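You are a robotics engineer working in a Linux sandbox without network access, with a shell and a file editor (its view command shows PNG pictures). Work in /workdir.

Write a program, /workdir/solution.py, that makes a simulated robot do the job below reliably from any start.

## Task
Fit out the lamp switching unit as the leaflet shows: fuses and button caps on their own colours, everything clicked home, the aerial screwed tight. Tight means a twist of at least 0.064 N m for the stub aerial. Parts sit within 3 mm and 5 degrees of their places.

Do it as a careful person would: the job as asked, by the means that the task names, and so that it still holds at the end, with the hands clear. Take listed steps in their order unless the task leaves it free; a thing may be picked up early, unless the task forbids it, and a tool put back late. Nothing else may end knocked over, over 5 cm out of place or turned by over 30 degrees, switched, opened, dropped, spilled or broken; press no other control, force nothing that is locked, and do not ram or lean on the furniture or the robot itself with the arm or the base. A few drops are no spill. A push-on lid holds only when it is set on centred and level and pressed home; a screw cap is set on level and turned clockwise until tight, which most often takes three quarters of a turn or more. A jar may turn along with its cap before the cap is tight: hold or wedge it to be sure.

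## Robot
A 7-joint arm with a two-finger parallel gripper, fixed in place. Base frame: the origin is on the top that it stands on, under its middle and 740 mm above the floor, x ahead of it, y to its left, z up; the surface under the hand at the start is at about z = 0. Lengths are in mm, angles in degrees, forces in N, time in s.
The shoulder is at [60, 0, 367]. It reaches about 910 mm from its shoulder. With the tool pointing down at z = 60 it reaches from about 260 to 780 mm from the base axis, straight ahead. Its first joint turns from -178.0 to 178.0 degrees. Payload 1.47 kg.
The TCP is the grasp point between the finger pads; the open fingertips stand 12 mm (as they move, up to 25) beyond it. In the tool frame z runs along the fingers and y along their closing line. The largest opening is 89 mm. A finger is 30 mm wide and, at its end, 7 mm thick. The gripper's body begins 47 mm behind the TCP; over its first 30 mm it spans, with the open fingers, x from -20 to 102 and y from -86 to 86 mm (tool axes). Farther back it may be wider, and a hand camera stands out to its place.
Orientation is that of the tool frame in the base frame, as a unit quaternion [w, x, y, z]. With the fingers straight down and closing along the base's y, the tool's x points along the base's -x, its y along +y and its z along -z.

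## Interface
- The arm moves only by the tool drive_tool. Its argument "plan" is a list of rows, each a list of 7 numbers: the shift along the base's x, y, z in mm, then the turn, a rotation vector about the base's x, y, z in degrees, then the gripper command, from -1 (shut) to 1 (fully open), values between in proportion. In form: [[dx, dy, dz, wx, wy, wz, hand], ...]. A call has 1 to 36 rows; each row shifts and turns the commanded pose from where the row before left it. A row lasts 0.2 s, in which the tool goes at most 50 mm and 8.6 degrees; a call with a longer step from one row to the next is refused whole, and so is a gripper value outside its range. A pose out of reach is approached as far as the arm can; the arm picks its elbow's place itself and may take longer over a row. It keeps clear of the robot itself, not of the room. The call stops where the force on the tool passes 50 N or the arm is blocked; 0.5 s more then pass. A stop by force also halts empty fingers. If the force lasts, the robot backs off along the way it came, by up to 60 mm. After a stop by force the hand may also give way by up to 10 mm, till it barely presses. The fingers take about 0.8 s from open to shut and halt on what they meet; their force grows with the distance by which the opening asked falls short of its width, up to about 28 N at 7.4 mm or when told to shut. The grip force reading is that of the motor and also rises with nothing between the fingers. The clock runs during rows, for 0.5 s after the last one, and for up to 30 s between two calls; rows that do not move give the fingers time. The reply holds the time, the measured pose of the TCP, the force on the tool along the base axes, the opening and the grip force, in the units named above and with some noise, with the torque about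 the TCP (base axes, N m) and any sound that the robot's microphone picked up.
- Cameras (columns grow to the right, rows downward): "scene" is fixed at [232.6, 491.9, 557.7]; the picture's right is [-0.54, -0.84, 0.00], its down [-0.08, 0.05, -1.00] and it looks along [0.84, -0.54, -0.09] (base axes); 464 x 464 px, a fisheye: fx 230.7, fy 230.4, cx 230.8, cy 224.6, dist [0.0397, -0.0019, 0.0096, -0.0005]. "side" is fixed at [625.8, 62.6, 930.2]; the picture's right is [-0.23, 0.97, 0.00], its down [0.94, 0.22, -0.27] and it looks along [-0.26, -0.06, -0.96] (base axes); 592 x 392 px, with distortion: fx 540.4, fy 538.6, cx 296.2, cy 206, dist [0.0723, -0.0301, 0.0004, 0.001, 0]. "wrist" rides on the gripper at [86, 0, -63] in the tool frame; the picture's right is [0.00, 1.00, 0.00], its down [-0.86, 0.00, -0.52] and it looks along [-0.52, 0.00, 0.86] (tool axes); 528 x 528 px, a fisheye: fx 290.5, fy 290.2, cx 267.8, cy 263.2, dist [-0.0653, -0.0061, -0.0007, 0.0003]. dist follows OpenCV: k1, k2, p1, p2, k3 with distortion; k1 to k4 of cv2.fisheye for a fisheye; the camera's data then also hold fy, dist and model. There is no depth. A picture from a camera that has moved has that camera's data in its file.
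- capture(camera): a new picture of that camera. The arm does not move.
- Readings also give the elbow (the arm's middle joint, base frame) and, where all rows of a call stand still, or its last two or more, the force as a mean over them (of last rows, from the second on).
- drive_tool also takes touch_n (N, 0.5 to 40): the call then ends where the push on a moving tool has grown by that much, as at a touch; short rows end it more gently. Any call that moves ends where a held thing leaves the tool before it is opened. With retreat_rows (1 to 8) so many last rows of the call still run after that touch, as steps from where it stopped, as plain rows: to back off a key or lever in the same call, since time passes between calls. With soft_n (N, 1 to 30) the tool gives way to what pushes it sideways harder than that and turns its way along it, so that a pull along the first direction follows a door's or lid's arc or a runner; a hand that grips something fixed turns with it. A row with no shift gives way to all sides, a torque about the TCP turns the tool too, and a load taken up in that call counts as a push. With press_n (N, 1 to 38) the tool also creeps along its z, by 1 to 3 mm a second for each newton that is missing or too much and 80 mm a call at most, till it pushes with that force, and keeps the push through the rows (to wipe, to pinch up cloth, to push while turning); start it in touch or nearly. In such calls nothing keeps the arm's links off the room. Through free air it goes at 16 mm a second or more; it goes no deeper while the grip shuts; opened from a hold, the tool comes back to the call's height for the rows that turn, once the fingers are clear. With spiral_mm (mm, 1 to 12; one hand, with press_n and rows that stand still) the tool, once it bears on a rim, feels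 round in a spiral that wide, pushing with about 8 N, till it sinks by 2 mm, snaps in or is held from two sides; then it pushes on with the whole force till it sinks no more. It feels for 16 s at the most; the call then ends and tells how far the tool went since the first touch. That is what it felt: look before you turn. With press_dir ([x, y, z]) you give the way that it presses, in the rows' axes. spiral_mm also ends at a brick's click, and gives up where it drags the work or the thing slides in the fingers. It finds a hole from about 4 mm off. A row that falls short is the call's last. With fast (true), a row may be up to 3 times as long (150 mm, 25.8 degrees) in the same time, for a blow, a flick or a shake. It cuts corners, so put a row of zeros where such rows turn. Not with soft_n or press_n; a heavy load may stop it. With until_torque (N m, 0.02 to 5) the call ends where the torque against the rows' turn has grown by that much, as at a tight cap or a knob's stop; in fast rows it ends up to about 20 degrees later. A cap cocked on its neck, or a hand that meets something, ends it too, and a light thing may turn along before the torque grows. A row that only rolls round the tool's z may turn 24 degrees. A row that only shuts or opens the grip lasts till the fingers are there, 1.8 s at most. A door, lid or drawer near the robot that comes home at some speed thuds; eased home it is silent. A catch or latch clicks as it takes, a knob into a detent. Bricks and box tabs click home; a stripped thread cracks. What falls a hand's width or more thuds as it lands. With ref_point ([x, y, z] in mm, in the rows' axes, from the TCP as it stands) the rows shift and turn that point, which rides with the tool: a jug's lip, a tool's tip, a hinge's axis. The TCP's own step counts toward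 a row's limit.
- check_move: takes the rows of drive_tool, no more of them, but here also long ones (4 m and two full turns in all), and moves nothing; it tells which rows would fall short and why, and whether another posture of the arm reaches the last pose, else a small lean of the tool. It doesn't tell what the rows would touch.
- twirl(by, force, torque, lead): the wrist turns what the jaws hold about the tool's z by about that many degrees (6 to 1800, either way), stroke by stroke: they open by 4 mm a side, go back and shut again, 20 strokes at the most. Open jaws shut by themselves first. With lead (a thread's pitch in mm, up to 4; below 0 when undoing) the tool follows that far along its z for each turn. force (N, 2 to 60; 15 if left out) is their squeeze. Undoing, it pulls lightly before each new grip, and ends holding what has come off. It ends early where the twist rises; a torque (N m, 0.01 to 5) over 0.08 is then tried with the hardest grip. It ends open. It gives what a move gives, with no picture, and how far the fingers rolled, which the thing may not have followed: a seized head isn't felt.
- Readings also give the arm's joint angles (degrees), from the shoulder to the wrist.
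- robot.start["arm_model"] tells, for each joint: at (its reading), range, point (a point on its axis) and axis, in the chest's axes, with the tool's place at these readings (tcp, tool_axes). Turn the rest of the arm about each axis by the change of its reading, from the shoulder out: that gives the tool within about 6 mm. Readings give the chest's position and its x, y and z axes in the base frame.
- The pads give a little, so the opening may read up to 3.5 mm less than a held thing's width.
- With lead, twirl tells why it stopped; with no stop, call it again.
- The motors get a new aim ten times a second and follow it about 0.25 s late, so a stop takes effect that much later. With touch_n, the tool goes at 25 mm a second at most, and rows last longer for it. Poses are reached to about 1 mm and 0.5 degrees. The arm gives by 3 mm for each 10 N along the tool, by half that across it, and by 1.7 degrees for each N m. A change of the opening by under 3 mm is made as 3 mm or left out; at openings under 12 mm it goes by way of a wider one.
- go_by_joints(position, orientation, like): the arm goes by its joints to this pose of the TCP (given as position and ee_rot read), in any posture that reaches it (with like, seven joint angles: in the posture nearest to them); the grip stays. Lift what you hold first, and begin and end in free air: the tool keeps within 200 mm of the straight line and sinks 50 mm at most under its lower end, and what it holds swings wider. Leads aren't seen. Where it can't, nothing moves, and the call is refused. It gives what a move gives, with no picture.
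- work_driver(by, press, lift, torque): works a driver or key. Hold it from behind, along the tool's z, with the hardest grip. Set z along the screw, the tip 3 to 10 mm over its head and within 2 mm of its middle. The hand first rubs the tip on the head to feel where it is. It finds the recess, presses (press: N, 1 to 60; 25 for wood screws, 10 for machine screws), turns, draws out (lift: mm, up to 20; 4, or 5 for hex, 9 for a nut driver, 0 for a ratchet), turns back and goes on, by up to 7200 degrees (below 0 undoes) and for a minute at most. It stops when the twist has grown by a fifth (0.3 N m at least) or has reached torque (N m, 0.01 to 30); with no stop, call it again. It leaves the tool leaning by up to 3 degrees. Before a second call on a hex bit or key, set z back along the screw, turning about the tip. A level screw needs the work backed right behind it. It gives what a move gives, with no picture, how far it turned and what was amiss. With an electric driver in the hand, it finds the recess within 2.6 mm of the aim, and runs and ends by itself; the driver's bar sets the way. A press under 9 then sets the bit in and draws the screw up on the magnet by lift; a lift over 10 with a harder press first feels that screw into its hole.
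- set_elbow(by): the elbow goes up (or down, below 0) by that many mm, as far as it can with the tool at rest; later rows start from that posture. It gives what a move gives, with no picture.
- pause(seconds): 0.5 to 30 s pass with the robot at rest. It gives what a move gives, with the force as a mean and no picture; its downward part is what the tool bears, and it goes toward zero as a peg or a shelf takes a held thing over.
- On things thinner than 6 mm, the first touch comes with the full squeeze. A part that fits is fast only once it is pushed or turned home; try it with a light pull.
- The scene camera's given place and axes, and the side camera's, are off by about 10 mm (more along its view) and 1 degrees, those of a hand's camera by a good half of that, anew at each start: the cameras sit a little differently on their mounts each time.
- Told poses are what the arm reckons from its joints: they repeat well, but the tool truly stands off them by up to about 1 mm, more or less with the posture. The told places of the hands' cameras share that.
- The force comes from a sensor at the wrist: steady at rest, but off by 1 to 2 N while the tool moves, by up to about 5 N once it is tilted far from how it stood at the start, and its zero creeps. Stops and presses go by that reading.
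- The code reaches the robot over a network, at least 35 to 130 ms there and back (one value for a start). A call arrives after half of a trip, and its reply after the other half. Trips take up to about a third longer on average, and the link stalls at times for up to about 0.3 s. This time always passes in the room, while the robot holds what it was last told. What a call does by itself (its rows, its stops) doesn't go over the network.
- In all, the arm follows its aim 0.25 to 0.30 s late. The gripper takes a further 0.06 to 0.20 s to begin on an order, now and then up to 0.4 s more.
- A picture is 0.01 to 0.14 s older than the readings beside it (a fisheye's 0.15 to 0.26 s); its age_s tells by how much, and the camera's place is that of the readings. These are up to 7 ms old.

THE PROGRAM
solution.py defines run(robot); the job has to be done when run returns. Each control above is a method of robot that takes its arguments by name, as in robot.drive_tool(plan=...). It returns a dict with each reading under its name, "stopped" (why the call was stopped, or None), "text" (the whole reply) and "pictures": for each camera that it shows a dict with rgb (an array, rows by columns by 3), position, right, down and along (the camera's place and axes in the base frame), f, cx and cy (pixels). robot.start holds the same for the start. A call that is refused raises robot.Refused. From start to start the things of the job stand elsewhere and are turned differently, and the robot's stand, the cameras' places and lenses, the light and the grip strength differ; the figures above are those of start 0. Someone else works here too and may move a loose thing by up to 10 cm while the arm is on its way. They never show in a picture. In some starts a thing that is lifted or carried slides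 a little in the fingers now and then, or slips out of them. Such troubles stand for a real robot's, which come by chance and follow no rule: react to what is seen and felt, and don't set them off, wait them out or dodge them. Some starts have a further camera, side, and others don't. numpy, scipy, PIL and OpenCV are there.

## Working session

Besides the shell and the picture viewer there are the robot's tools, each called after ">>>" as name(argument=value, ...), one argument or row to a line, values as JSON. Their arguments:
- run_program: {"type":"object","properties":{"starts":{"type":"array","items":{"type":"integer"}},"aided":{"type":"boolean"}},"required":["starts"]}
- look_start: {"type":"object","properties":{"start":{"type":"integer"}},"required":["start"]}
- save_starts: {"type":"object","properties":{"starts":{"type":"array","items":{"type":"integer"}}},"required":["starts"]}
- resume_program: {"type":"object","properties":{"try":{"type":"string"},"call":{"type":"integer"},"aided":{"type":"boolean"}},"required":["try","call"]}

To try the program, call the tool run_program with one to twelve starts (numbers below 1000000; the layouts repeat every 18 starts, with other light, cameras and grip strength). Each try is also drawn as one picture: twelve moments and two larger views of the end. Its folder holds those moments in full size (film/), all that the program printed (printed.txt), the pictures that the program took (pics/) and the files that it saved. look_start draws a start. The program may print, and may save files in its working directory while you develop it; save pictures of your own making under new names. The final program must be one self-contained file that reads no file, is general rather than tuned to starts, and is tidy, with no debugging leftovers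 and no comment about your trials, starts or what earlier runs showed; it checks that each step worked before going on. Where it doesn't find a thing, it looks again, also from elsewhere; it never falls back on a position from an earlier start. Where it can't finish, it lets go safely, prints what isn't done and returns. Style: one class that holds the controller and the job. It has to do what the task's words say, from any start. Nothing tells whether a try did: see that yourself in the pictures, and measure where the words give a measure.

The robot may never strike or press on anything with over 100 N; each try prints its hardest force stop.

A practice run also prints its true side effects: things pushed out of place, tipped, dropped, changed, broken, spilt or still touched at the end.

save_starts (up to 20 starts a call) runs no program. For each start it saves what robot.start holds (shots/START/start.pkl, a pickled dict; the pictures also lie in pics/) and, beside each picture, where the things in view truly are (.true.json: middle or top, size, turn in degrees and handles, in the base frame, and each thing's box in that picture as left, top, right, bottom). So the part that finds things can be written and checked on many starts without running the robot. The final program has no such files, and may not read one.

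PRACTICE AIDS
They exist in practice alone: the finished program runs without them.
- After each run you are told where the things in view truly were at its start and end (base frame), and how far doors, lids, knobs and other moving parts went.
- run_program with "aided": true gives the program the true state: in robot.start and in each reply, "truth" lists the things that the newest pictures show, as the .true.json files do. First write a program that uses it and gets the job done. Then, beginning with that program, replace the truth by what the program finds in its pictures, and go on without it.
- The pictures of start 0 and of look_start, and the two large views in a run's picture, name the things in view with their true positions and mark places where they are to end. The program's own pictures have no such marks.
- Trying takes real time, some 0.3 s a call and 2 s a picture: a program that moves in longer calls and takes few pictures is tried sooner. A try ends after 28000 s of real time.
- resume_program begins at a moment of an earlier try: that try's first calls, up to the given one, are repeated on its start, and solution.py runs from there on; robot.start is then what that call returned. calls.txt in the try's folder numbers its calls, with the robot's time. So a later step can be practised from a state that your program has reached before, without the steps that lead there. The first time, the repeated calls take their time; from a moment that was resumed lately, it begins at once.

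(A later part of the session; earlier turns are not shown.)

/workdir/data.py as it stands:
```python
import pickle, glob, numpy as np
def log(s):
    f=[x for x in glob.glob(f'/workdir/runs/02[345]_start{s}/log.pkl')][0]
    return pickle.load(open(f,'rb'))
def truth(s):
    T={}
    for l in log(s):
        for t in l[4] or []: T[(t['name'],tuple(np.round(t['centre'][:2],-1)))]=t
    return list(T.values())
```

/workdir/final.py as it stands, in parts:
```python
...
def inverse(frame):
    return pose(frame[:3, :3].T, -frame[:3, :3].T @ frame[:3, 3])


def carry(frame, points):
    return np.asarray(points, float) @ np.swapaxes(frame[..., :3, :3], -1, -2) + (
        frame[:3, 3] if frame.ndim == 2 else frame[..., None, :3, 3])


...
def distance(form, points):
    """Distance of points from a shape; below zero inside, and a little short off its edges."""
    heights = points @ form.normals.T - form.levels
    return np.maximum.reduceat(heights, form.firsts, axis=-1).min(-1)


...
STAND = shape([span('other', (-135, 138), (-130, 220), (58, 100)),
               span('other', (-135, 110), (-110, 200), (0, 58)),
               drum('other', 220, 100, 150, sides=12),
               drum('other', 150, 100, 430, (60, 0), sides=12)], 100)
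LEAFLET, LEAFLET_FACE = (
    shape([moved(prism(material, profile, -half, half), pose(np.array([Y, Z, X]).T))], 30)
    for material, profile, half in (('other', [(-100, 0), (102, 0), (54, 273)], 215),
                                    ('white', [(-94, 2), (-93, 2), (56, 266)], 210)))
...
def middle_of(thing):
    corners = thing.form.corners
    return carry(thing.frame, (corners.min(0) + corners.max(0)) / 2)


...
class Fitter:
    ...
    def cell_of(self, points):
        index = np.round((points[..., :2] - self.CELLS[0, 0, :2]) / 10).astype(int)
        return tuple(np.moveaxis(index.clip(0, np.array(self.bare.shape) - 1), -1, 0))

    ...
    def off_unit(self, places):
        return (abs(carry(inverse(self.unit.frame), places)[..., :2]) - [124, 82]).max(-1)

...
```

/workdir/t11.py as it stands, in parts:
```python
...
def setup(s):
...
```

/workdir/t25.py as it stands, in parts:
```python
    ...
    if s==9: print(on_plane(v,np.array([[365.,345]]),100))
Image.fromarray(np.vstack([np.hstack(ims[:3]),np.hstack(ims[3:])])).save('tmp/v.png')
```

```bash
cd /workdir; cat src/dev_tail.py; cat t17.py; cat lib.py; cat lg.sh
```

```text
# ======================= development tail: logging only
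import pickle, time, traceback, copy
np.set_printoptions(precision=1, suppress=True, linewidth=200)
RESUME = None
STOP_AFTER = None
ONLY = None
class Counted:
    def __init__(s, r): s.r, s.n, s.start, s.Refused, s.truth, s.t = r, 0, r.start, r.Refused, [], 0; s.shots = []; s.hops = []; s.q = np.array(r.start['joint angles'])
    def __getattr__(s, name):
        def call(**k):
            try: o = getattr(s.r, name)(**k)
            except s.r.Refused as e:
                print(f'   #{s.n} REFUSED {name}', str(e)[:150], s.q, np.array(k.get('like', 0)), np.array(k.get('position', 0))); s.hops.append((s.q, k, None)); raise
            s.n += 1
            if name == 'go_by_joints':
                s.hops.append((s.q, k, o['joint angles'])); pickle.dump(s.hops, open('hops.pkl', 'wb'))
            q0, s.q = s.q, np.array(o.get('joint angles', s.q))
            s.t = o.get('time_s', s.t)
            if name == 'capture': s.truth = o.get('truth') or []
            odd = [l for l in o['text'].splitlines() if l.startswith(('heard', 'out of', 'stopped', 'fingers rolled', 'strokes')) and 'as much as was asked' not in l]
            if odd: print(f'   #{s.n} {name}', ' | '.join(odd)[:260])
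            if name == 'go_by_joints' and abs(np.array(o['joint angles']) - k['like']).max() > 30: print(f'   #{s.n} POSTURE', q0, np.array(k['like']), s.q)
            return o
        return call
def six(F): return np.r_[F[:3, 3], Rotation.from_matrix(F[:3, :3]).as_rotvec(degrees=True)]
def ang(T): return f'{T[:3,3].round()} h{bearing(np.cross(T[:3,1],-Z)):.0f} t{np.degrees(np.arctan2(T[2,0],-T[2,2])):.0f}'
def brief(p): return f'{p.colour[:3]}{p.kind[:3]}{middle_of(p).round(1)} up{p.frame[2,:3]} m{p.match:.2f} s{getattr(p,"support",0):.2f}'
_standing, _refine = standing_height, refine
class Dev(Fitter):
    def say(s, *a): print(f'#{s.robot.n} t{s.robot.t:.0f}/{time.time()-s.t0:.0f}', *a, flush=True)
    def near_truth(s, place, r=25):
        return [(t['name'], t['centre'], t.get('yaw'), t.get('tilt')) for t in s.robot.truth if length(np.array(t['centre']) - place) < r and 'unit' not in t['name']]
    def photograph(s):
        v = super().photograph(); v.number = len(s.shots) + 1
        s.shots.append(dict(call=s.robot.n, tool=s.tool, gap=s.gap, truth=s.robot.truth, unit=s.unit and s.unit.frame, held=s.held and (s.held.kind, s.held.colour, s.held.hold),
                            rises=[x.rise for x in s.seats], mount=s.mount, balance=s.balance, leaflet=s.leaflet and s.leaflet.frame))
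        pickle.dump(s.shots, open('shots.pkl', 'wb'))
        return v
    def study(s, views):
        s.say('survey', len(views), 'unit', six(s.unit.frame)[[0, 1, 5]], 'leaflet', six(s.leaflet.frame)[[0, 1, 5]])
        super().study(views)
        s.say('study', s.printed, 'mount', six(s.mount).round(2).tolist(), 'unit', six(s.unit.frame), 'leaflet', six(s.leaflet.frame)[[0, 1, 5]])
        print('     ', ' | '.join(brief(p) for p in s.loose))
    def fill(s, seat):
        if ONLY is None or any(seat is s.seats[i] for i in ONLY): super().fill(seat)
    def advance(s, seat):
        st = {k: v for k, v in s.__dict__.items() if k not in ('robot', 'shots')}
        st['loose'] = [Record(**{k: v for k, v in p.__dict__.items() if k != 'views'}) for p in s.loose]
        if s.save: pickle.dump(st, open(f'state_{s.robot.n}.pkl', 'wb'))
        try: super().advance(seat)
        except ValueError: print(traceback.format_exc()); raise
        if STOP_AFTER and STOP_AFTER(s, seat): raise SystemExit
    def search(s):
        n = len(s.hints); super().search(); s.say('search', 'hint' if n else 'sweep', f'pic{len(s.shots)}', ang(s.tool))
    def take_stock(s, views, wanted=None):
        f = super().take_stock(views, wanted)
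        if len(views) == 1: print(f'      pic{len(s.shots)} stock:', ' | '.join(brief(p) for p in f))
        return f
    def find(s, seat):
        p = super().find(seat); s.say('FOUND', brief(p), 'propped' * bool(s.props_of(p)), s.near_truth(middle_of(p))); return p
    def pick(s, part, way):
        s.say(f'pick pic{len(s.shots)}', brief(part), 'direct' if way.held.chances else 'CARRY', f'tot{way.total:.1f}', ang(way.path[-1]), f'gap{way.gaps[0]:.0f} q', s.joints.round())
        planned = way.held.hold
        super().pick(part, way)
        print('      gap', s.gap, 'hold-planned', six(s.held.hold @ inverse(planned))[3:], s.held.hold[:3, 3] - planned[:3, 3])
    def put_down(s, seat):
        super().put_down(seat); s.say('put down', brief(s.loose[-1]))
    def sees_unit(s, view, about=BOARD * Z):
        a = s.unit.frame; ok = super().sees_unit(view, about)
        print(f'      pic{len(s.shots)} unit', ok, f'sup{s.last_support[0]:.2f} agree{agreement(view[-1:], s.unit):.2f}', carry(inverse(a) @ s.unit.frame, about) - about, f'{six(inverse(a) @ s.unit.frame)[5]:.2f}')
        return ok
    def follow_unit(s):
        super().follow_unit(); s.say('follow unit', six(s.unit.frame)[[0, 1, 5]])
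    def true_hold(s, view, way):
        part = view.load[0]; a = part.frame; m0 = middle_of(s.in_hand()[0]); r = super().true_hold(view, way)
        tr = s.near_truth(middle_of(part), 14); m1 = middle_of(s.in_hand()[0])
        print(f'      inhand sup{s.last_support[0]:.2f} shift', (part.frame - a)[:3, 3] @ view.camera[:3, :2], r, 'mid', m0, 'moved', m1 - m0, tr)
        return r
    def bear_down(s, limit):
        tr = []; z0 = s.tool[:3, 3]
        try:
            for load in super().bear_down(limit):
                tr.append(f'{z0[2]-s.tool[2,3]:.1f}:{load:.1f}'); yield load
        finally:
            ax = s.unit.frame[:3, :3]; print('      push', ' '.join(tr), 'side', ((s.tool[:3, 3] - z0) @ ax)[:2], 'F', ((s.force - s.zero) @ ax)[:2])
    def insert(s, seat, way):
        s.say('insert', seat.colour, seat.kind, ang(way.path[2]), 'lean', (inverse(s.unit.frame) @ way.path[2])[:2, 2], 'short', way.short, 'q', s.joints.round())
        super().insert(seat, way)
        print('      in: tool-mouth', ((s.tool - way.path[2])[:3, 3] @ s.unit.frame[:3, :3]), 'unit z', round(s.unit.frame[2, 3], 1), 'fast', seat.fast)
    def press(s, seat):
        s.say('PRESS', seat.colour, seat.kind); super().press(seat)
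    def gauge(s, seat, view=None):
        try: super().gauge(seat, view)
        finally: s.say(f'gauge pic{len(s.shots)}', seat.colour, seat.kind, 'rise', seat.rise and round(seat.rise, 1), 'fast', seat.fast, s.scores, s.near_truth(s.home_of(seat)[:3, 3] + 15 * Z, 22))
def refine(*a, **k):
    r = _refine(*a, **k); Dev.last_support[0] = r; return r
_showing = showing
def showing(view, part, others):
    r = _showing(view, part, others); Dev.scores.append(f'{Dev.last_support[0]:.2f}*{r:.2f}'); return r
def standing_height(*a):
    Dev.scores.clear(); return _standing(*a)
Dev.last_support, Dev.scores = [0], []
def run(robot):
    r = Counted(robot)
    if RESUME:
        f = Dev.__new__(Dev); f.__dict__.update(pickle.load(open(RESUME, 'rb'))); f.robot = r; r.n = int(RESUME.split('_')[-1][:-4]); f.heed(robot.start)
        f.survey = lambda: None; f.study = lambda v: None
    else: f = Dev(r)
    f.t0, f.shots, f.save = time.time(), [], True
    if RESUME:
        f.save = False
    try: f.work()
    except SystemExit: pass
    except Exception: print(traceback.format_exc())
    f.say('END', [(x.kind[0], x.rise and round(x.rise, 1)) for x in f.seats])
from lib import *
np.set_printoptions(precision=1)
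class Fake:
    class Refused(Exception): pass
    def __init__(s,f): s.f=f
    def reply(s,q,T):
        x,y,z,w=Rotation.from_matrix(T[:3,:3]).as_quat()
        return {'ee_rot':[w,x,y,z],'position':T[:3,3],'joint angles':q,'finger_gap':s.f.opening if not s.f.held else s.f.gap,'wrist_force':[0,0,0],'text':'','stopped':None}
    def go_by_joints(s,position,orientation,like):
        print('go',np.round(like,1).tolist(),np.round(position)); q=np.array(like); return s.reply(q,s.f.chain(q[None])[0][0])
    def drive_tool(s,plan,**k):
        d=np.sum(plan,0); T=pose(spin(d[3:6])@s.f.tool[:3,:3],s.f.tool[:3,3]+d[:3]); q,_=s.f.solve(T[None],s.f.joints[None],15); print('drive',d[:6],q[0]); return s.reply(q[0],T)
f=from_state('028_start2',2033); f.robot=Fake(f); f.photograph=lambda:None
f.rise(); f.set_hand(60)
for i in range(3): f.search(); print('--')
import glob,sys
from data import *
from tools import sheet
import os
for f in os.environ.get('PARTS','a_geom b_models c_edges d_find e_grips f_job').split(): exec(compile(open(f'/workdir/src/{f}.py').read(),f,'exec'))
np.set_printoptions(precision=2,suppress=True,linewidth=170)
def six(F): return np.r_[F[:3,3],Rotation.from_matrix(F[:3,:3]).as_rotvec(degrees=True)]
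def dots(view,lines,k=3,box=None):
    im=cv2.resize(view.rgb.clip(0,255).astype(np.uint8),None,fx=k,fy=k,interpolation=cv2.INTER_CUBIC)
    for l in lines:
        if l is None: continue
        for p in l.pixels: cv2.circle(im,tuple(np.round(((p+.5)*k-.5)*8).astype(int)),7,(0,255,255),-1,cv2.LINE_AA,3)
    if box: x,y,w,h=[int(v*k) for v in box]; im=im[max(0,y):y+h,max(0,x):x+w]
    return im
def true_part(t):
    n=t['name'].split(); R=spin(Z,t.get('yaw',0))
    if n[-1]=='fuse': kind,col,R='fuse',n[0],R@spin(X,t['tilt'])
    elif n[-1]=='cap': kind,col='cap',n[0]; R=R@spin(X,t['tilt'])
    elif n[0]=='relay': kind,col,R='relay','blue',R@spin(X,t['tilt'])
    elif n[0]=='radio': kind,col='radio','red'; R=R@spin(X,t['tilt'])
    elif n[-1]=='aerial': kind,col,R='aerial','brass',R@spin(Z,90)@spin(X,t['tilt'])
    else: return None
    form=part_shape(kind,col); mid=(form.corners.min(0)+form.corners.max(0))/2
    F=pose(R,t['centre']-R@mid)
    if t['centre'][2]<12 and not(kind=='fuse' and t['centre'][2]>4): F[2,3]-=carry(F,form.corners)[:,2].min()
    return Record(kind=kind,colour=col,form=form,frame=F,name=t['name'])
import json
from PIL import Image
def shots(run):
    "views of a logged run; index = pic number (1-based)"
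    S=pickle.load(open(f'/workdir/runs/{run}/shots.pkl','rb')); files=sorted(glob.glob(f'/workdir/runs/{run}/pics/*_wrist.png'),key=lambda f:int(os.path.basename(f).split('_')[0]))
    files=files[len(files)-len(S):]
    for s,f in zip(S,files): s['file']=f
    return [None]+S
def view_of(S,i,mount=None):
    s=S[i]; last=S[-1]; pic=json.load(open(s['file'][:-3]+'json')); pic['rgb']=np.array(Image.open(s['file']).convert('RGB'))
    v=make_view(pic,s['tool'],s['gap'],last['mount'] if mount is None else mount); read_colours(v,last['balance']); forget(v,[Record(form=LEAFLET,frame=last['leaflet'])]); return v
def crop(v,place,half,k,lines=()):
    c=project(v,place); return dots(v,lines,k,(c[0]-half,c[1]-half,2*half,2*half))
def from_state(run, n):
    start=int(run.split('start')[1]); st=pickle.load(open(f'/workdir/shots/{start}/start.pkl','rb')) if os.path.exists(f'/workdir/shots/{start}/start.pkl') else None
    f=Fitter.__new__(Fitter); f.__dict__.update(pickle.load(open(f'/workdir/runs/{run}/state_{n}.pkl','rb'))); return f
#!/bin/sh
# lg.sh run from to [width]
grep -v -e REFUSED -e "heard: snap$" -e 'unit True' runs/$1/printed.txt | sed -e 's/; the commanded pose is now the measured one//' -e 's/  */ /g' -e 's/\[ /[/g' | cut -c1-${4:-200} | sed -n "$2,$3p"
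```

```bash
cd /workdir; cat src/dev_spiral.py; for s in 1 16; do echo == $s; grep -v REFUSED runs/033_start$s/printed.txt | cut -c1-260 | tail -60; done
```

```text
ONLY=[9,4]
def _insert(s, seat, way):
    mouth = way.path[2]; ax = s.unit.frame[:3,:3]
    offs = [(0.9,0.9),(-1,-1),(2,-1),(-1,2.2),(0,0)] if seat.kind=='radio' else [(1.8,-1.5)]
    for off in offs:
        gate = shifted(mouth, 3*Z + ax@np.r_[off,0]); s.creep(gate); s.settle(gate); s.zero=s.force; t=s.robot.t
        r = s.nudge(-7*Z, step=0.6, touch_n=2)
        print('off',off,'touch',r,((s.tool-mouth)[:3,3]@ax), s.force-s.zero)
        o = s.robot.drive_tool(plan=[[0]*6+[-1]]*4, press_n=8, spiral_mm=3, press_dir=[0,0,-1]); s.heed(o)
        print('   spiral',((s.tool-mouth)[:3,3]@ax), s.force-s.zero, 't',s.robot.t-t, [l for l in o['text'].splitlines() if not l.startswith(('joint','elbow','chest','ee_','pos','time','mom','wrist','fing','grip'))])
        s.ease_off(); print('   eased',((s.tool-mouth)[:3,3]@ax))
        if off is offs[-1]: break
        s.nudge((gate-s.tool)[2,3]*Z, step=2)
        v=s.line_up(way,seat); s.true_hold(v,way); mouth=way.path[2]
    print('push',s.push_in(seat,way)); s.ease_off(); seat.rise=0.0; s.dress_unit()
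Dev.insert=_insert
== 1
#215 t368/462 follow unit [542.1  67.4   0.2]
#223 t387/484 put down redrad[ 390. -230.    6.] up[0. 0. 1.] m1.00 s0.00
      pic37 stock: redrad[ 392.7 -231.5    6. ] up[0. 0. 1.] m0.37 s0.79 | oracap[ 425.1 -139.5    6.5] up[-0. -0.  1.] m0.59 s0.90
#226 t390/488 FOUND redrad[ 392.7 -231.5    6. ] up[0. 0. 1.] m0.37 s0.79  [('radio board', [392.0, -232.0, 6.0], -30.0, 0)]
#229 t394/493 pick pic38 redrad[ 392.9 -231.5    6. ] up[0. 0. 1.] m0.37 s0.87 direct tot1.7 [ 393. -232.   27.] h-30 t0 gap52 q [-33.  17.  -1. 142.   1.  20.  -6.]
      gap 40.0 hold-planned [0.  0.5 0. ] [ 0.7  0.  -0.6]
      pic39 unit True sup0.75 agree0.42 [ 0.5  2.4 -0.8] 0.22
      pic40 unit True sup0.53 agree0.29 [ 0.6 -1.8  1.7] -0.02
      inhand sup0.58 shift [ 0.4 -0.7] True mid [631.1  45.1  27.2] moved [ 0.6  0.  -0. ] [('radio board', [629.0, 45.0, 25.0], 0.0, 0)]
off (0.9, 0.9) touch stopped in row 5: the force on the tool changed by as much as was asked; the commanded pose now lies on the row's line, as far along as the tool got [1.3 0.5 1.9] [ 0.3 -0.4  0.2]
   #252 drive_tool stopped in row 4: it sank and bears again, or is held from two sides; the commanded pose is now the measured one
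   spiral [-4.7 -3.1 -2.9] [ 1.4 -0.1  1.8] t 11.300000000000011 ['mean force: [-0.92, -0.69, 6.91]', 'the tool went since the first touch: [-6.2, -3.5, -4.4]', 'stopped in row 4: it sank and bears again, or is held from two sides; the commanded pose is now th
   eased [-4.7 -3.2 -2.2]
      pic41 unit False sup0.42 agree0.14 [-0.  0.  0.] 0.00
red radio: the unit is not where it was
      pic42 unit True sup0.82 agree0.40 [-5.4 -2.2 -0.4] -0.53
#259 t444/550 follow unit [537.7  65.5  -0.2]
      pic43 unit True sup0.76 agree0.42 [-0.1  0.4 -1. ] -0.05
      pic44 unit True sup0.71 agree0.35 [ 0.1 -0.1 -0.1] -0.02
      inhand sup0.60 shift [ 0.2 -0.4] True mid [625.4  40.1  27.7] moved [ 0.4 -0.  -0. ] [('radio board', [623.0, 40.0, 25.0], 0.0, 1)]
off (0.9, 0.9) touch stopped in row 2: the force on the tool changed by as much as was asked; the commanded pose now lies on the row's line, as far along as the tool got [0.3 1.2 3.5] [-1.   1.  -1.5]
   #269 drive_tool stopped in row 4: it sank and bears again, or is held from two sides; the commanded pose is now the measured one
   spiral [ 1.7  0.  -1.7] [-0.4  0.9 -0.8] t 4.5 ['mean force: [-1.05, -1.17, 6.18]', 'the tool went since the first touch: [0.7, -1.4, -5.0]', 'stopped in row 4: it sank and bears again, or is held from two sides; the commanded pose is now the measured one']
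   eased [ 1.7  0.  -1.8]
      pic45 unit True sup0.61 agree0.37 [-0.7  0.2  0.4] 0.04
      inhand sup0.60 shift [0.1 0.1] True mid [626.7  40.7  21.4] moved [-0.1  0.   0. ] [('radio board', [624.0, 41.0, 19.0], 0.0, 1)]
off (-1, -1) touch stopped in row 3: the force on the tool changed by as much as was asked; the commanded pose now lies on the row's line, as far along as the tool got [-0.5 -0.9  3. ] [0.1 0.  0.4]
   #282 drive_tool stopped in row 4: it sank and bears again, or is held from two sides; the commanded pose is now the measured one
   spiral [ 1.7 -0.6 -2. ] [-0.8 -0.5  2. ] t 4.899999999999977 ['mean force: [-1.44, 0.17, 6.55]', 'the tool went since the first touch: [2.0, 0.1, -5.0]', 'stopped in row 4: it sank and bears again, or is held from two sides; the commanded pose is now the me
   eased [ 2.  -0.5 -2. ]
      pic46 unit True sup0.65 agree0.39 [-0.1  0.  -0. ] -0.05
      inhand sup0.59 shift [0.4 0. ] True mid [626.7  40.3  22.9] moved [-0.  0.  0.] [('radio board', [624.0, 40.0, 21.0], 0.0, 1)]
off (2, -1) touch stopped in row 5: the force on the tool changed by as much as was asked; the commanded pose now lies on the row's line, as far along as the tool got [ 2.3 -1.1  1.6] [-0.1  0.   0.4]
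   spiral [-1.2  0.4 -2.2] [-4.4 -2.6  9.4] t 18.80000000000001 ['mean force: [-0.2, -1.62, 7.61]', 'the tool went since the first touch: [-3.6, 1.2, -3.8]']
   eased [-1.5  0.5 -1.4]
      pic47 unit True sup0.52 agree0.21 [ 0.  -0.  -0.4] -0.04
      inhand sup0.57 shift [0.4 0.2] True mid [623.3  41.8  22.8] moved [-0.2  0.   0. ] [('radio board', [621.0, 41.0, 21.0], 0.0, 1)]
off (-1, 2.2) touch stopped in row 4: the force on the tool changed by as much as was asked; the commanded pose now lies on the row's line, as far along as the tool got [-0.5  2.6  3.3] [ 0.3  0.  -2.1]
   spiral [-0.7 -2.6  3.3] [ 1.7 -2.   4. ] t 7.699999999999932 ['mean force: [-3.27, -0.7, 7.6]', 'the tool went since the first touch: [-0.8, -5.6, -0.1]']
   eased [-2.3 -1.2  2.4]
      pic48 unit True sup0.66 agree0.38 [-3.4  0.2  0. ] 0.03
      inhand sup0.57 shift [0.3 0.3] True mid [622.5  39.6  21.8] moved [-0.2  0.   0. ] [('radio board', [620.0, 39.0, 20.0], 0.0, 1)]
off (0, 0) touch stopped in row 5: the force on the tool changed by as much as was asked; the commanded pose now lies on the row's line, as far along as the tool got [ 0.4 -0.3  2.7] [ 0.1 -0.1  0.5]
   spiral [-0.2  2.1 -2.1] [-1.1 -1.8  8.8] t 18.700000000000045 ['mean force: [0.03, -1.98, 7.52]', 'the tool went since the first touch: [-0.8, 2.4, -4.8]']
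   eased [ 0.   2.1 -1.8]
   #338 drive_tool heard: snap
      push 0.1:2.3 0.2:4.3 0.3:5.6 0.3:7.7 0.3:9.7 0.4:11.1 0.4:13.0 0.5:14.2 0.5:16.3 1.4:16.1 side [-0.1 -0.2] F [-4.9 -1. ]
push True
      pic49 unit True sup0.76 agree0.54 [-2.2  2.1  0.1] 0.49
#349 t595/736 gauge pic49 red radio rise -0.1 fast True ['0.83*0.77', '0.82*0.77', '0.83*0.77', '0.83*0.77'] [('radio board', [619.0, 43.0, 14.0], -1.0, 0)]
Not done: the purple fuse is not fitted
Not done: the red fuse is not fitted
Not done: the yellow fuse is not fitted
Not done: the blue cap is not fitted
Not done: the orange cap is not fitted
Not done: the blue relay is not fitted
Not done: the blue relay is not fitted
Not done: the blue relay is not fitted
Not done: the brass aerial is not fitted
#350 t597/737 END [('f', None), ('f', None), ('f', None), ('c', None), ('c', -0.2), ('c', None), ('r', None), ('r', None), ('r', None), ('r', -0.1), ('a', None)]
== 16
      pic18 unit True sup0.73 agree0.38 [ 0.3 -1.   0.1] -0.21
      inhand sup0.80 shift [ 0.5 -0.4] True mid [ 548.6 -350.8   28.2] moved [ 0.2 -0.2  0. ] [('radio board', [549.0, -352.0, 27.0], -45.0, 3)]
off (0.9, 0.9) touch stopped in row 11: the force on the tool changed by as much as was asked; the commanded pose now lies on the row's line, as far along as the tool got [ 0.4  0.8 -2.3] [-0.4 -0.4  0.3]
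   spiral [-2.7  5.  -5.4] [-2.  -3.2  7.3] t 19.900000000000006 ['mean force: [-0.89, -1.47, 7.2]', 'the tool went since the first touch: [0.7, 5.1, -1.5]']
   eased [-2.8  4.9 -4.9]
      pic19 unit False sup0.44 agree0.21 [ 0. -0.  0.] 0.00
red radio: the unit is not where it was
      pic20 unit True sup0.79 agree0.38 [-2.5  3.   0.7] 0.93
#117 t198/244 follow unit [ 504.9 -267.9  -44.2]
      pic21 unit True sup0.90 agree0.27 [-1.1  0.9 -1.5] 0.04
      pic22 unit True sup0.83 agree0.38 [-0.1 -0.8  0.1] -0.22
      inhand sup0.55 shift [0.1 0.9] True mid [ 550.4 -345.8   28. ] moved [-0.5  0.5  0. ] [('radio board', [551.0, -346.0, 28.0], -43.0, 1)]
off (0.9, 0.9) touch stopped in row 7: the force on the tool changed by as much as was asked; the commanded pose now lies on the row's line, as far along as the tool got [ 0.9  0.9 -0. ] [-1.   0.3  0. ]
   #128 drive_tool stopped in row 4: it sank and bears again, or is held from two sides; the commanded pose is now the measured one
   spiral [ 0.1  0.4 -4.3] [-1.   0.6  1.9] t 11.800000000000011 ['mean force: [-0.24, -0.03, 7.41]', 'the tool went since the first touch: [-0.9, 0.3, -4.4]', 'stopped in row 4: it sank and bears again, or is held from two sides; the commanded pose is now the
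   eased [-0.   0.5 -4.3]
      pic23 unit True sup0.76 agree0.40 [ 0.4 -0.1  0.2] 0.20
      inhand sup0.59 shift [ 0.3 -0.1] True mid [ 549.8 -346.2   22.6] moved [ 0.1 -0.1  0. ] [('radio board', [551.0, -347.0, 23.0], -44.0, 3)]
off (-1, -1) touch stopped in row 10: the force on the tool changed by as much as was asked; the commanded pose now lies on the row's line, as far along as the tool got [-1.2 -0.7 -0.4] [ 0.6 -0.3  0.7]
   #138 drive_tool stopped in row 4: it sank and bears again, or is held from two sides; the commanded pose is now the measured one
   spiral [ 0.1  0.6 -4.9] [-0.6  0.7  2.4] t 9.699999999999989 ['mean force: [-0.93, 1.21, 6.94]', 'the tool went since the first touch: [1.8, 0.1, -4.5]', 'stopped in row 4: it sank and bears again, or is held from two sides; the commanded pose is now the me
   eased [ 0.   0.8 -4. ]
      pic24 unit True sup0.72 agree0.41 [0.4 0.3 0.6] 0.02
      inhand sup0.45 shift [0.  0.6] True mid [ 550.5 -346.2   22.2] moved [-0.3  0.3 -0. ] [('radio board', [551.0, -346.0, 23.0], -44.0, 5)]
off (2, -1) touch stopped in row 11: the force on the tool changed by as much as was asked; the commanded pose now lies on the row's line, as far along as the tool got [ 2.2 -0.4 -1.3] [-0.2 -0.3  0.4]
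   #151 drive_tool stopped in row 4: it sank and bears again, or is held from two sides; the commanded pose is now the measured one
   spiral [-0.8 -1.2 -6.1] [0.3 0.2 1.5] t 16.50000000000003 ['mean force: [-0.56, 1.65, 7.35]', 'the tool went since the first touch: [-2.8, 1.2, -4.6]', 'stopped in row 4: it sank and bears again, or is held from two sides; the commanded pose is now the meas
   eased [-0.8 -1.2 -5.5]
      pic25 unit True sup0.51 agree0.38 [-0.1  0.   0.1] -0.13
      inhand sup0.38 shift [0.5 0.6] True mid [ 548.7 -346.4   23.2] moved [-0.3  0.3  0. ] [('radio board', [550.0, -347.0, 26.0], -45.0, 10)]
off (-1, 2.2) touch stopped in row 10: the force on the tool changed by as much as was asked; the commanded pose now lies on the row's line, as far along as the tool got [-0.8  1.8 -1.6] [-0.9 -0.2 -0.1]
   #162 drive_tool stopped in row 4: it sank and bears again, or is held from two sides; the commanded pose is now the measured one
   spiral [-0.5  1.2 -7.2] [-0.8 -0.4  0.6] t 9.699999999999989 ['mean force: [-2.62, -1.43, 6.79]', 'the tool went since the first touch: [-0.1, -0.4, -5.4]', 'stopped in row 4: it sank and bears again, or is held from two sides; the commanded pose is now the
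   eased [-0.5  1.2 -7.2]
      pic26 unit True sup0.45 agree0.39 [ 0.1  0.7 -0.8] 0.09
      inhand sup0.54 shift [0.3 0.2] True mid [ 550.5 -345.4   23.6] moved [-0.1  0.1 -0. ] [('radio board', [552.0, -346.0, 26.0], -44.0, 5)]
off (0, 0) touch stopped in row 11: the force on the tool changed by as much as was asked; the commanded pose now lies on the row's line, as far along as the tool got [ 0.2 -0.6 -1.7] [0.1 0.6 0.2]
   spiral [-4.2  2.3 -6.3] [-9.2 -2.5  9.6] t 20.100000000000023 ['mean force: [-0.85, -1.57, 7.33]', 'the tool went since the first touch: [-1.7, 4.7, -3.6]']
   eased [-4.   2.4 -6.2]
      push 0.2:3.3 0.2:5.3 0.3:6.2 0.3:5.9 0.3:8.0 0.3:10.0 0.3:11.6 0.3:12.5 0.3:14.5 0.3:15.5 0.4:17.1 0.4:19.3 0.4:19.9 0.4:22.1 side [-0.1 -0.1] F [-6.  -1.2]
push True
      pic27 unit True sup0.86 agree0.53 [-3.5  1.4 -0.1] 0.51
#204 t359/475 gauge pic27 red radio rise 0.7 fast False ['0.91*0.75', '0.91*0.76', '0.93*0.75', '0.93*0.75'] [('radio board', [551.0, -343.0, 15.0], -43.0, 0)]
#204 t359/475 PRESS red radio
      pic28 unit True sup0.74 agree0.57 [0.7 0.7 0.7] -0.04
#208 t365/481 gauge pic28 red radio rise 1.1 fast False ['0.86*0.79', '0.85*0.79', '0.86*0.79', '0.84*0.79'] [('radio board', [551.0, -343.0, 15.0], -43.0, 0)]
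   #228 drive_tool heard: snap
      push 1.5:-0.4 3.3:0.1 4.4:0.0 5.7:0.2 6.8:2.0 6.9:2.8 7.0:4.7 7.0:5.7 7.1:7.6 7.2:9.1 7.3:11.6 7.3:12.6 7.6:14.2 7.6:16.1 7.7:17.1 7.7:17.7 8.6:18.3 8.6:20.3 8.7:20.5 8.7:22.7 8.7:22.6 8.7:23.1 8.7:23.4 8.7:25.1 side [-0.1  0. ] F [-5.8 -1.6]
      pic29 unit True sup0.68 agree0.55 [ 0.1  0.1 -0.3] 0.07
#237 t401/522 gauge pic29 red radio rise 0.1 fast False ['0.85*0.80', '0.78*0.79', '0.78*0.79', '0.77*0.79'] [('radio board', [551.0, -343.0, 14.0], -44.0, 0)]
Not done: the purple fuse is not fitted
Not done: the red fuse is not fitted
Not done: the yellow fuse is not fitted
Not done: the blue cap is not fitted
Not done: the orange cap is not fitted
Not done: the blue relay is not fitted
Not done: the blue relay is not fitted
Not done: the blue relay is not fitted
Not done: the brass aerial is not fitted
#238 t403/524 END [('f', None), ('f', None), ('f', None), ('c', None), ('c', 0.1), ('c', None), ('r', None), ('r', None), ('r', None), ('r', 0.1), ('a', None)]
```

```bash
cd /workdir
cat t11.py data.py t20.py; ls runs | tr '\n' ' '; ls tmp | head -50 | tr '\n' ' '; ls shots | tr '\n' ' '
```

```text
# offline planner feasibility on true layouts
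from lib import *
import time
C=pickle.load(open('tmp/cal3.pkl','rb'))
def setup(s):
    st=pickle.load(open(f'shots/{s}/start.pkl','rb'))
    f=Fitter(Record(start=st,Refused=KeyError)); M,U,P=C[s]
    lf=[t for t in truth(s) if t['name']=='leaflet'][0]
    f.leaflet=Record(form=LEAFLET,frame=pose(spin(Z,lf['yaw']),lf['centre'][:2]+[0]))
    f.unit=Record(form=None,frame=pose(spin(Z,bearing(U[:3,0])),U[:3,3]*[1,1,0])); f.printed=(FUSE_COLOURS,CAP_COLOURS); f.seats=seats_of(*f.printed); f.dress_unit()
    L=log(s); bal=colour_balance([l[1]['rgb'] for l in L]); V=[make_view(l[1],l[3],l[2],M) for l in L]
    for v in V: read_colours(v,bal); forget(v,[f.leaflet,f.unit])
    f.chart(V)
    racks=find_parts(V,[('rack','rack')],lambda p:[0],lambda p:f.off_unit(p)>0)[:1]
    for r in racks: f.polish(r,views_of(V,middle_of(r),2))
    f.loose=[Record(kind=k,colour=c,form=part_shape(k,c),frame=F,match=1) for k,c,F in P]+racks
    return f
if __name__=='__main__':
  for s in map(int,sys.argv[1:]):
    f=setup(s); out=[]
    for seat in f.seats:
        t0=time.time()
        part=[p for p in f.loose if (p.kind,p.colour)==(seat.kind,seat.colour)][0]
        g=f.direct_grips(part,seat); tag=seat.kind[:3]+seat.colour[0]
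        if g:
            on=next(f.feasible(seatings(g[0].held,f.home_of(seat)),f.things_but(part)))
            lean=(inverse(f.unit.frame)@on.path[0])[:3,2]
            r=f'ok'+(f' SHORT{on.short} lean{lean.round(1)}' if on.short and seat.kind!='aerial' else '')
        else:
            n=len(list(f.feasible(fitting_grips(part),f.things_but(part))))
            c=next(f.feasible(carrying_grips(part),f.things_but(part)),None)
            if not c: r=f'NO CARRY at {middle_of(part).round()}'
            else:
                f.held=c.held; keep=f.loose; f.loose=f.things_but(part)[1:]
                d=next(iter(f.ways_down(seat)),None); f.held=None
                g=f.direct_grips(d.part,seat) if d else None
                r=f'STAGE({n}) {middle_of(part)[:2].round()} c{c.total:.1f} tilt{np.degrees(np.arctan2(c.path[0][2,0],-c.path[0][2,2])):.0f} ->'+(f'{middle_of(d.part)[:2].round()} {d.total:.1f} q{g[0].posture.round()}' if g else 'NO WAY IN')
        out.append(f'{tag} {r} [{time.time()-t0:.0f}s]')
        f.loose=f.things_but(part)[1:]; seat.rise=0; f.dress_unit()
    print(s,' | '.join(out),flush=True)
import pickle, glob, numpy as np
def log(s):
    f=[x for x in glob.glob(f'/workdir/runs/02[345]_start{s}/log.pkl')][0]
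    return pickle.load(open(f,'rb'))
def truth(s):
    T={}
    for l in log(s):
        for t in l[4] or []: T[(t['name'],tuple(np.round(t['centre'][:2],-1)))]=t
    return list(T.values())
from lib import *
import re
f=Fitter.__new__(Fitter); f.__dict__.update(pickle.load(open(sorted(glob.glob('runs/032_start1/state_*.pkl'))[0],'rb')))
rows=[]
for s in (1,4,5,6,9,13,14,16,17):
    H=pickle.load(open(f'runs/032_start{s}/hops.pkl','rb')); seen=set()
    for i,(q0,k,q1) in enumerate(H):
        like=np.array(k['like']); key=(tuple(q0.round()),tuple(like.round()))
        if key in seen: continue
        seen.add(key)
        st='R' if q1 is None else 'ok' if (abs(np.array(q1)-like)<[45,10,45,10,45,10,45]).all() else 'P'
        rows.append((s,i,st,q0,like,q1 and np.array(q1),np.array(k['position'])))
pickle.dump(rows,open('tmp/hoprows.pkl','wb'))
from collections import Counter
print(Counter((r[0],r[2]) for r in rows))
np.set_printoptions(precision=0,linewidth=220)
for s in (1,4,5,6,9,13,14,16,17):
    R=[r for r in rows if r[0]==s]; n=0
    for a,r in zip(R,R[1:]):
        if r[2]!='ok' and a[2]=='ok' and n<5:
            n+=1; print(s,r[1],r[2],r[3],r[4],r[5],r[6])
002_start0 004_start0 005_start0 006_start0 007_start0 008_start0 009_start0 010_start0 011_start0 012_start0 013_start0 014_start0 015_start0 015_start1 015_start10 015_start11 015_start2 015_start3 015_start4 015_start5 015_start6 015_start7 015_start8 015_start9 016_start0 017_start0 018_start0 019_start0 020_start0 021_start0 022_start0 023_start0 023_start1 024_start2 024_start3 024_start4 024_start5 024_start6 024_start7 024_start8 024_start9 025_start10 025_start11 025_start12 025_start13 025_start14 025_start15 025_start16 025_start17 026_start0 027_start0 028_start0 028_start2 029_start0 030_start2 031_start0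 032_start1 032_start13 032_start14 032_start16 032_start17 032_start3 032_start4 032_start5 032_start6 032_start7 032_start8 032_start9 033_start1 033_start16 a.png b.png cal.pkl cal2.pkl cal3.pkl caps.png cols.pkl hoprows.pkl inhand.png m1.pkl m2.pkl o1 o2 routes.pkl tail.py v.png 0 1 10 1003 11 12 123456 13 14 15 16 17 18 19 2 20 21 3 32 36 37 4 5 50 5007 6 7 77777 8 9 
```

```bash
cd /workdir; cat > t26.py <<'E'
from t11 import *
import sys
ims=[]
for s in range(18):
    f=setup(s)
    im=np.zeros(f.bare.shape+(3,),np.uint8)
    im[f.seen]=(60,60,60); im[f.bench]=(120,60,60); im[f.bare]=(80,107,141); im[f.to_clutter<0]=(255,120,0)
    im[(f.to_wall<0)]//=2
    im[distance(STAND,f.CELLS+70*Z)<0]=(0,0,0)
    im[distance(LEAFLET,carry(inverse(f.leaflet.frame),f.CELLS+3*Z))<0]=(255,255,255)
    im[f.off_unit(f.CELLS)<0]=(0,160,0)
    for p in f.loose:
        c=f.cell_of(middle_of(p)); cv2.circle(im,(int(c[1]),int(c[0])),1,(255,0,0) if p.kind!='rack' else (255,255,0),-1)
    im=cv2.resize(im[::-1,::-1],None,fx=1.6,fy=1.6,interpolation=cv2.INTER_NEAREST); cv2.putText(im,str(s),(3,15),0,.5,(255,255,0)); ims.append(im)
    pickle.dump({k:v for k,v in f.__dict__.items() if k!='robot'} | dict(loose=[Record(**{k:v for k,v in p.__dict__.items() if k!='views'}) for p in f.loose]),open(f'tmp/lay{s}.pkl','wb'))
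Image.fromarray(np.vstack([np.hstack(ims[i:i+5]+[ims[0]*0]*(5-len(ims[i:i+5]))) for i in range(0,18,5)])).save('tmp/v.png')
E
time python t26.py
```

```text
real	2m8.482s
user	2m39.193s
sys	0m1.354s
```

View /workdir/tmp/v.png

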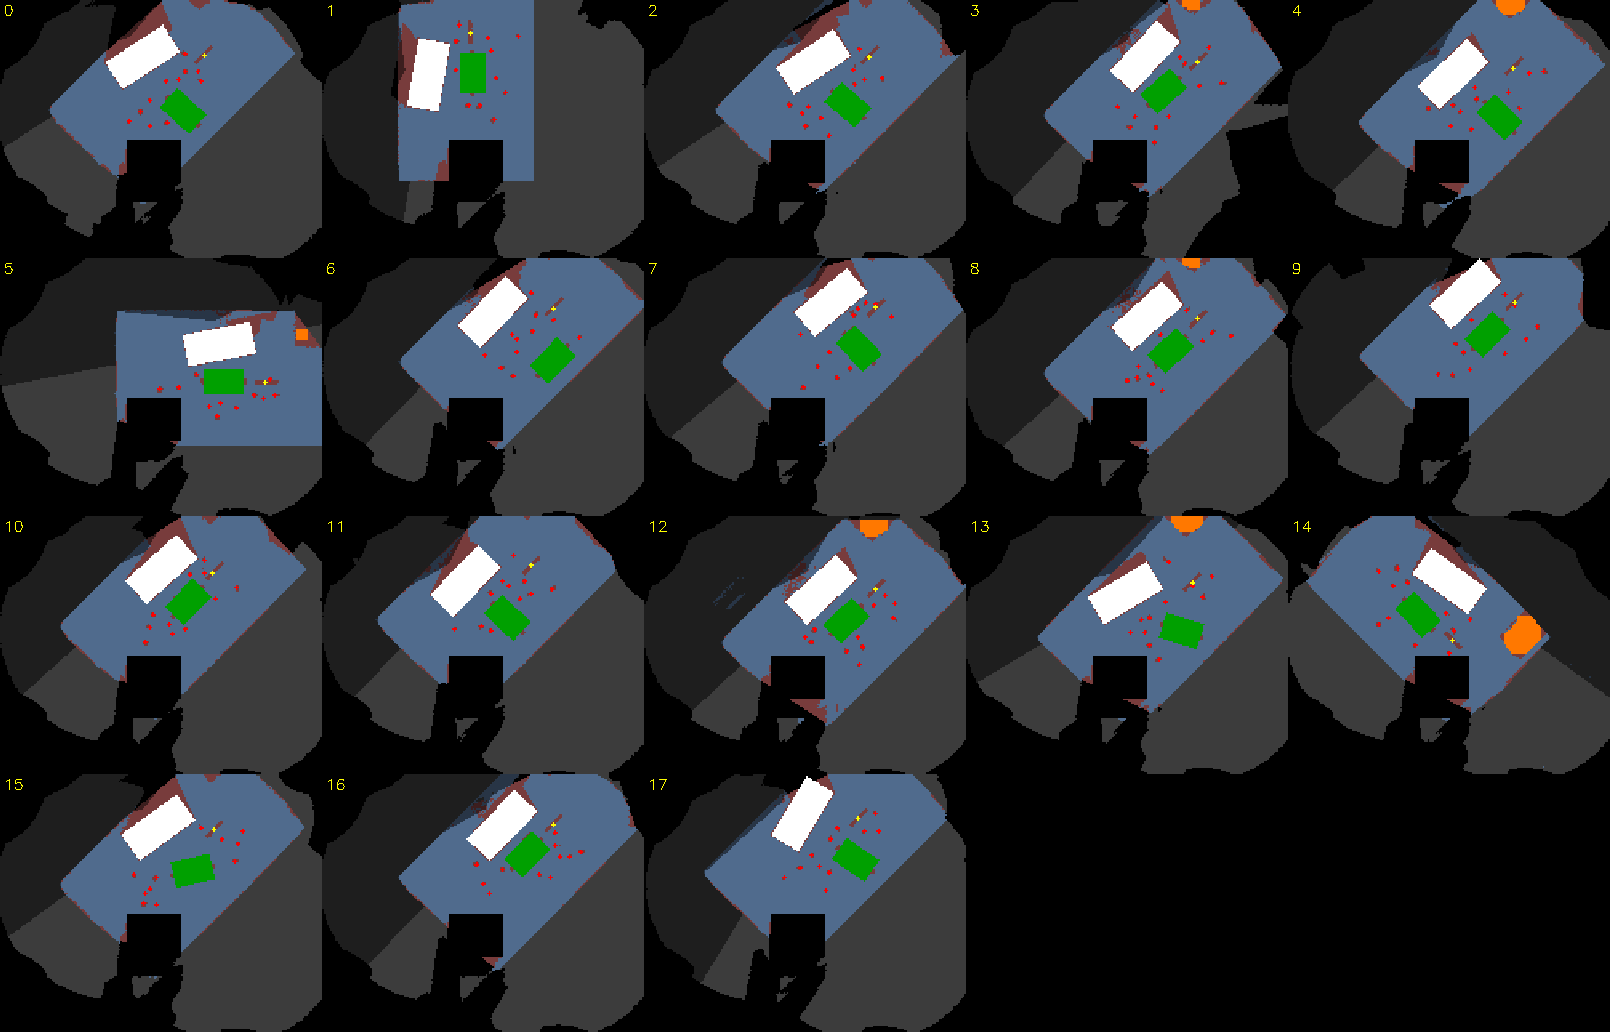

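```bash
cd /workdir; cat > t27.py <<'E'
import pickle, numpy as np
from collections import Counter
rows=pickle.load(open('tmp/hoprows.pkl','rb'))
np.set_printoptions(precision=0,linewidth=220,suppress=True)
good=[r for r in rows if min(r[3][1],r[4][1])>-42 and r[6][2]<470]
print(Counter(r[2] for r in rows),Counter(r[2] for r in good))
for r in good:
    if r[2]!='ok': print(r[0],r[1],r[2],r[3],r[4],r[5],r[6])
d=np.array([abs(r[5]-r[4]) for r in good if r[2]=='ok']); print(np.percentile(d,[50,90,99,100],axis=0))
E
python t27.py | cut -c1-220 | head -70
```

```text
Counter({'ok': 4870, 'R': 2687, 'P': 66}) Counter({'ok': 3893, 'R': 175, 'P': 11})
4 91 R [ 95. -38.   8. 137.  50.  73.   6.] [104. -34.   9. 139.  42.  67.   9.] None [-199.  280.  426.]
4 92 R [ 95. -38.   8. 137.  50.  73.   6.] [119. -37.  16. 138.  27.  63.  15.] None [-255.  205.  422.]
4 93 R [ 95. -38.   8. 137.  50.  73.   6.] [107. -37.  12. 138.  39.  68.  11.] None [-218.  251.  445.]
4 94 R [ 95. -38.   8. 137.  50.  73.   6.] [101. -38.  10. 137.  44.  70.   9.] None [-198.  272.  461.]
4 888 R [-35.  -1.  21. 124.  14.  63. 142.] [-23. -40.  50. 163.  27.  70. 152.] None [233.  71. 196.]
4 890 R [-28. -20.  35. 144.  20.  66. 147.] [-23. -40.  50. 163.  27.  70. 152.] None [233.  71. 196.]
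4 892 R [-25. -30.  42. 154.  23.  68. 150.] [-23. -40.  50. 163.  27.  70. 152.] None [233.  71. 196.]
4 893 R [-25. -30.  42. 154.  23.  68. 150.] [-24. -41.  46. 156.  25.  72. 151.] None [275.  89. 241.]
4 894 R [-25. -30.  42. 154.  23.  68. 150.] [-24. -36.  44. 155.  24.  70. 150.] None [286.  90. 236.]
4 896 R [-24. -32.  42. 154.  23.  69. 150.] [-24. -36.  44. 155.  24.  70. 150.] None [286.  90. 236.]
4 898 R [-24. -32.  42. 154.  23.  69. 150.] [-24. -41.  44. 154.  24.  73. 151.] None [288.  93. 258.]
4 899 R [-24. -32.  42. 154.  23.  69. 150.] [-24. -37.  43. 154.  24.  71. 151.] None [291.  91. 246.]
4 900 R [-24. -32.  42. 154.  23.  69. 150.] [-24. -38.  42. 152.  23.  72. 150.] None [301.  94. 264.]
4 901 R [-24. -32.  42. 154.  23.  69. 150.] [-24. -35.  42. 153.  23.  70. 150.] None [297.  91. 249.]
4 903 R [-24. -34.  42. 154.  23.  69. 151.] [-24. -35.  42. 153.  23.  70. 150.] None [297.  91. 249.]
4 905 R [-24. -34.  42. 154.  23.  69. 151.] [-24. -41.  42. 151.  23.  74. 151.] None [304.  96. 277.]
4 906 R [-24. -34.  42. 154.  23.  69. 151.] [-24. -37.  42. 152.  23.  72. 151.] None [300.  93. 259.]
4 1267 R [ -44.  -40.   -7.  145.  -10.   63. -128.] [ -72.  -37.  -10.  151.  -11.   57. -123.] None [  93. -325.  333.]
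4 1269 R [ -58.  -39.   -8.  148.  -10.   60. -125.] [ -72.  -37.  -10.  151.  -11.   57. -123.] None [  93. -325.  333.]
4 1270 R [ -58.  -39.   -8.  148.  -10.   60. -125.] [ -65.  -38.   -9.  149.  -11.   59. -124.] None [ 135. -319.  347.]
4 1271 R [ -58.  -39.   -8.  148.  -10.   60. -125.] [ -80.  -40.  -12.  152.  -12.   57. -120.] None [  30. -322.  336.]
4 1272 R [ -58.  -39.   -8.  148.  -10.   60. -125.] [ -69.  -39.  -10.  150.  -11.   59. -123.] None [ 103. -324.  348.]
4 1273 R [ -58.  -39.   -8.  148.  -10.   60. -125.] [ -63.  -39.   -9.  149.  -11.   59. -124.] None [ 140. -318.  355.]
4 1275 R [ -58.  -39.   -8.  148.  -10.   60. -125.] [ -69.  -41.  -10.  149.  -11.   60. -123.] None [ 102. -323.  363.]
4 1276 R [ -58.  -39.   -8.  148.  -10.   60. -125.] [ -63.  -40.   -9.  148.  -11.   60. -124.] None [ 140. -318.  362.]
4 1285 R [ -58.  -39.   -8.  148.  -10.   60. -125.] [ -67.  -41.  -13.  150.  -14.   60. -125.] None [  90. -321.  352.]
4 1288 R [ -58.  -39.   -8.  148.  -10.   60. -125.] [ -62.  -41.  -11.  149.  -12.   61. -125.] None [ 132. -317.  364.]
9 65 P [  16.   40.   -3.   82.   13.   64. -117.] [  14.   58.    0.   53.    0.   70. -104.] [  15.   40.   -1.   83.   11.   61. -116.] [740. 167. 185.]
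9 89 P [-38.  34.   0.  94.  14.  48. 123.] [-61.  51.   0.  74.  23.  45. 111.] [-47.  41.   0.  86.  17.  48. 120.] [ 447. -595.  152.]
9 333 P [ -5.  58.   0.  58.  10.  47. -28.] [ 14.  30.  -0. 100.   5.  42. -34.] [ -1.  43.   2.  80.   9.  41. -30.] [659. 157. 209.]
14 242 R [ 83.  -5.  21. 149.   2.  40.  -3.] [118.  -5.  22. 149.   3.  38.  -3.] None [-207.  234.  180.]
14 243 R [ 83.  -5.  21. 149.   2.  40.  -3.] [100.  -5.  21. 149.   3.  39.  -3.] None [-121.  300.  178.]
14 245 R [ 87.  -5.  26. 149.   3.  39.  -4.] [100.  -5.  21. 149.   3.  39.  -3.] None [-121.  300.  178.]
14 246 R [ 87.  -5.  26. 149.   3.  39.  -4.] [118. -12.  25. 147.   4.  41.  -3.] None [-237.  231.  226.]
14 247 R [ 87.  -5.  26. 149.   3.  39.  -4.] [102.  -8.  26. 148.   4.  40.  -3.] None [-159.  290.  201.]
14 248 R [ 87.  -5.  26. 149.   3.  39.  -4.] [ 95.  -7.  26. 149.   3.  40.  -4.] None [-116.  310.  189.]
14 249 R [ 87.  -5.  26. 149.   3.  39.  -4.] [118. -20.  25. 144.   4.  46.  -3.] None [-249.  243.  290.]
14 250 R [ 87.  -5.  26. 149.   3.  39.  -4.] [102. -12.  26. 147.   4.  43.  -3.] None [-164.  301.  231.]
14 251 R [ 87.  -5.  26. 149.   3.  39.  -4.] [ 95.  -9.  26. 148.   3.  41.  -4.] None [-117.  317.  203.]
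14 253 R [ 86. -11.  26. 147.   3.  43.  -4.] [118. -12.  25. 147.   4.  41.  -3.] None [-237.  231.  226.]
14 254 R [ 86. -11.  26. 147.   3.  43.  -4.] [102. -11.  26. 147.   3.  42.  -3.] None [-163.  299.  223.]
14 255 R [ 86. -11.  26. 147.   3.  43.  -4.] [ 94. -11.  26. 147.   3.  42.  -3.] None [-120.  325.  222.]
14 256 R [ 86. -11.  26. 147.   3.  43.  -4.] [ 86. -25.  26. 141.   3.  51.  -4.] None [-78. 367. 332.]
14 258 R [ 86. -18.  26. 144.   3.  46.  -4.] [ 86. -25.  26. 141.   3.  51.  -4.] None [-78. 367. 332.]
14 260 R [ 86. -21.  26. 143.   3.  49.  -4.] [ 86. -25.  26. 141.   3.  51.  -4.] None [-78. 367. 332.]
14 261 R [ 86. -21.  26. 143.   3.  49.  -4.] [115. -14.  26. 147.   4.  42.   9.] None [-228.  246.  243.]
14 262 R [ 86. -21.  26. 143.   3.  49.  -4.] [101. -18.  26. 145.   4.  46.   3.] None [-161.  316.  273.]
14 263 R [ 86. -21.  26. 143.   3.  49.  -4.] [ 94. -20.  26. 144.   3.  47.  -0.] None [-121.  344.  288.]
14 264 R [ 86. -21.  26. 143.   3.  49.  -4.] [115. -20.  26. 144.   4.  46.   9.] None [-236.  255.  290.]
14 265 R [ 86. -21.  26. 143.   3.  49.  -4.] [101. -21.  26. 144.   4.  47.   3.] None [-164.  320.  297.]
14 266 R [ 86. -21.  26. 143.   3.  49.  -4.] [ 94. -21.  26. 143.   3.  48.  -0.] None [-122.  345.  300.]
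14 267 R [ 86. -21.  26. 143.   3.  49.  -4.] [115. -28.  26. 141.   4.  51.   9.] None [-241.  257.  355.]
14 268 R [ 86. -21.  26. 143.   3.  49.  -4.] [101. -25.  26. 142.   4.  50.   3.] None [-166.  323.  329.]
14 269 R [ 86. -21.  26. 143.   3.  49.  -4.] [ 94. -23.  26. 142.   3.  49.  -0.] None [-123.  347.  316.]
14 270 R [ 86. -21.  26. 143.   3.  49.  -4.] [ 86. -27.  26. 140.   3.  52.  -4.] None [-79. 368. 352.]
14 271 R [ 86. -21.  26. 143.   3.  49.  -4.] [ 86. -24.  26. 142.   3.  51.  -4.] None [-78. 368. 327.]
14 273 R [ 86. -23.  26. 142.   3.  50.  -4.] [ 86. -24.  26. 142.   3.  51.  -4.] None [-78. 368. 327.]
14 274 R [ 86. -23.  26. 142.   3.  50.  -4.] [ 86. -37.  26. 136.   3.  58.  -4.] None [-83. 358. 428.]
14 275 R [ 86. -23.  26. 142.   3.  50.  -4.] [ 86. -30.  26. 139.   3.  54.  -4.] None [-80. 367. 372.]
14 276 R [ 86. -23.  26. 142.   3.  50.  -4.] [ 86. -26.  26. 141.   3.  52.  -4.] None [-79. 368. 343.]
14 277 R [ 86. -23.  26. 142.   3.  50.  -4.] [103. -18.  20. 144. -34.  31.  23.] None [-151.  407.  336.]
14 278 R [ 86. -23.  26. 142.   3.  50.  -4.] [ 95. -21.  23. 143. -16.  40.  10.] None [-99. 395. 325.]
14 279 R [ 86. -23.  26. 142.   3.  50.  -4.] [ 91. -22.  24. 143.  -6.  45.   3.] None [-85. 382. 319.]
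14 280 R [ 86. -23.  26. 142.   3.  50.  -4.] [103. -21.  20. 143. -34.  32.  23.] None [-148.  411.  366.]
14 281 R [ 86. -23.  26. 142.   3.  50.  -4.] [ 95. -22.  23. 142. -16.  41.  10.] None [-99. 396. 339.]
14 282 R [ 86. -23.  26. 142.   3.  50.  -4.] [ 91. -22.  24. 142.  -6.  45.   3.] None [-85. 382. 326.]
14 283 R [ 86. -23.  26. 142.   3.  50.  -4.] [103. -25.  20. 141. -34.  35.  23.] None [-145.  413.  407.]
14 284 R [ 86. -23.  26. 142.   3.  50.  -4.] [ 95. -24.  23. 142. -16.  42.  10.] None [-99. 397. 357.]
14 285 R [ 86. -23.  26. 142.   3.  50.  -4.] [ 91. -23.  24. 142.  -6.  46.   3.] None [-85. 383. 335.]
```

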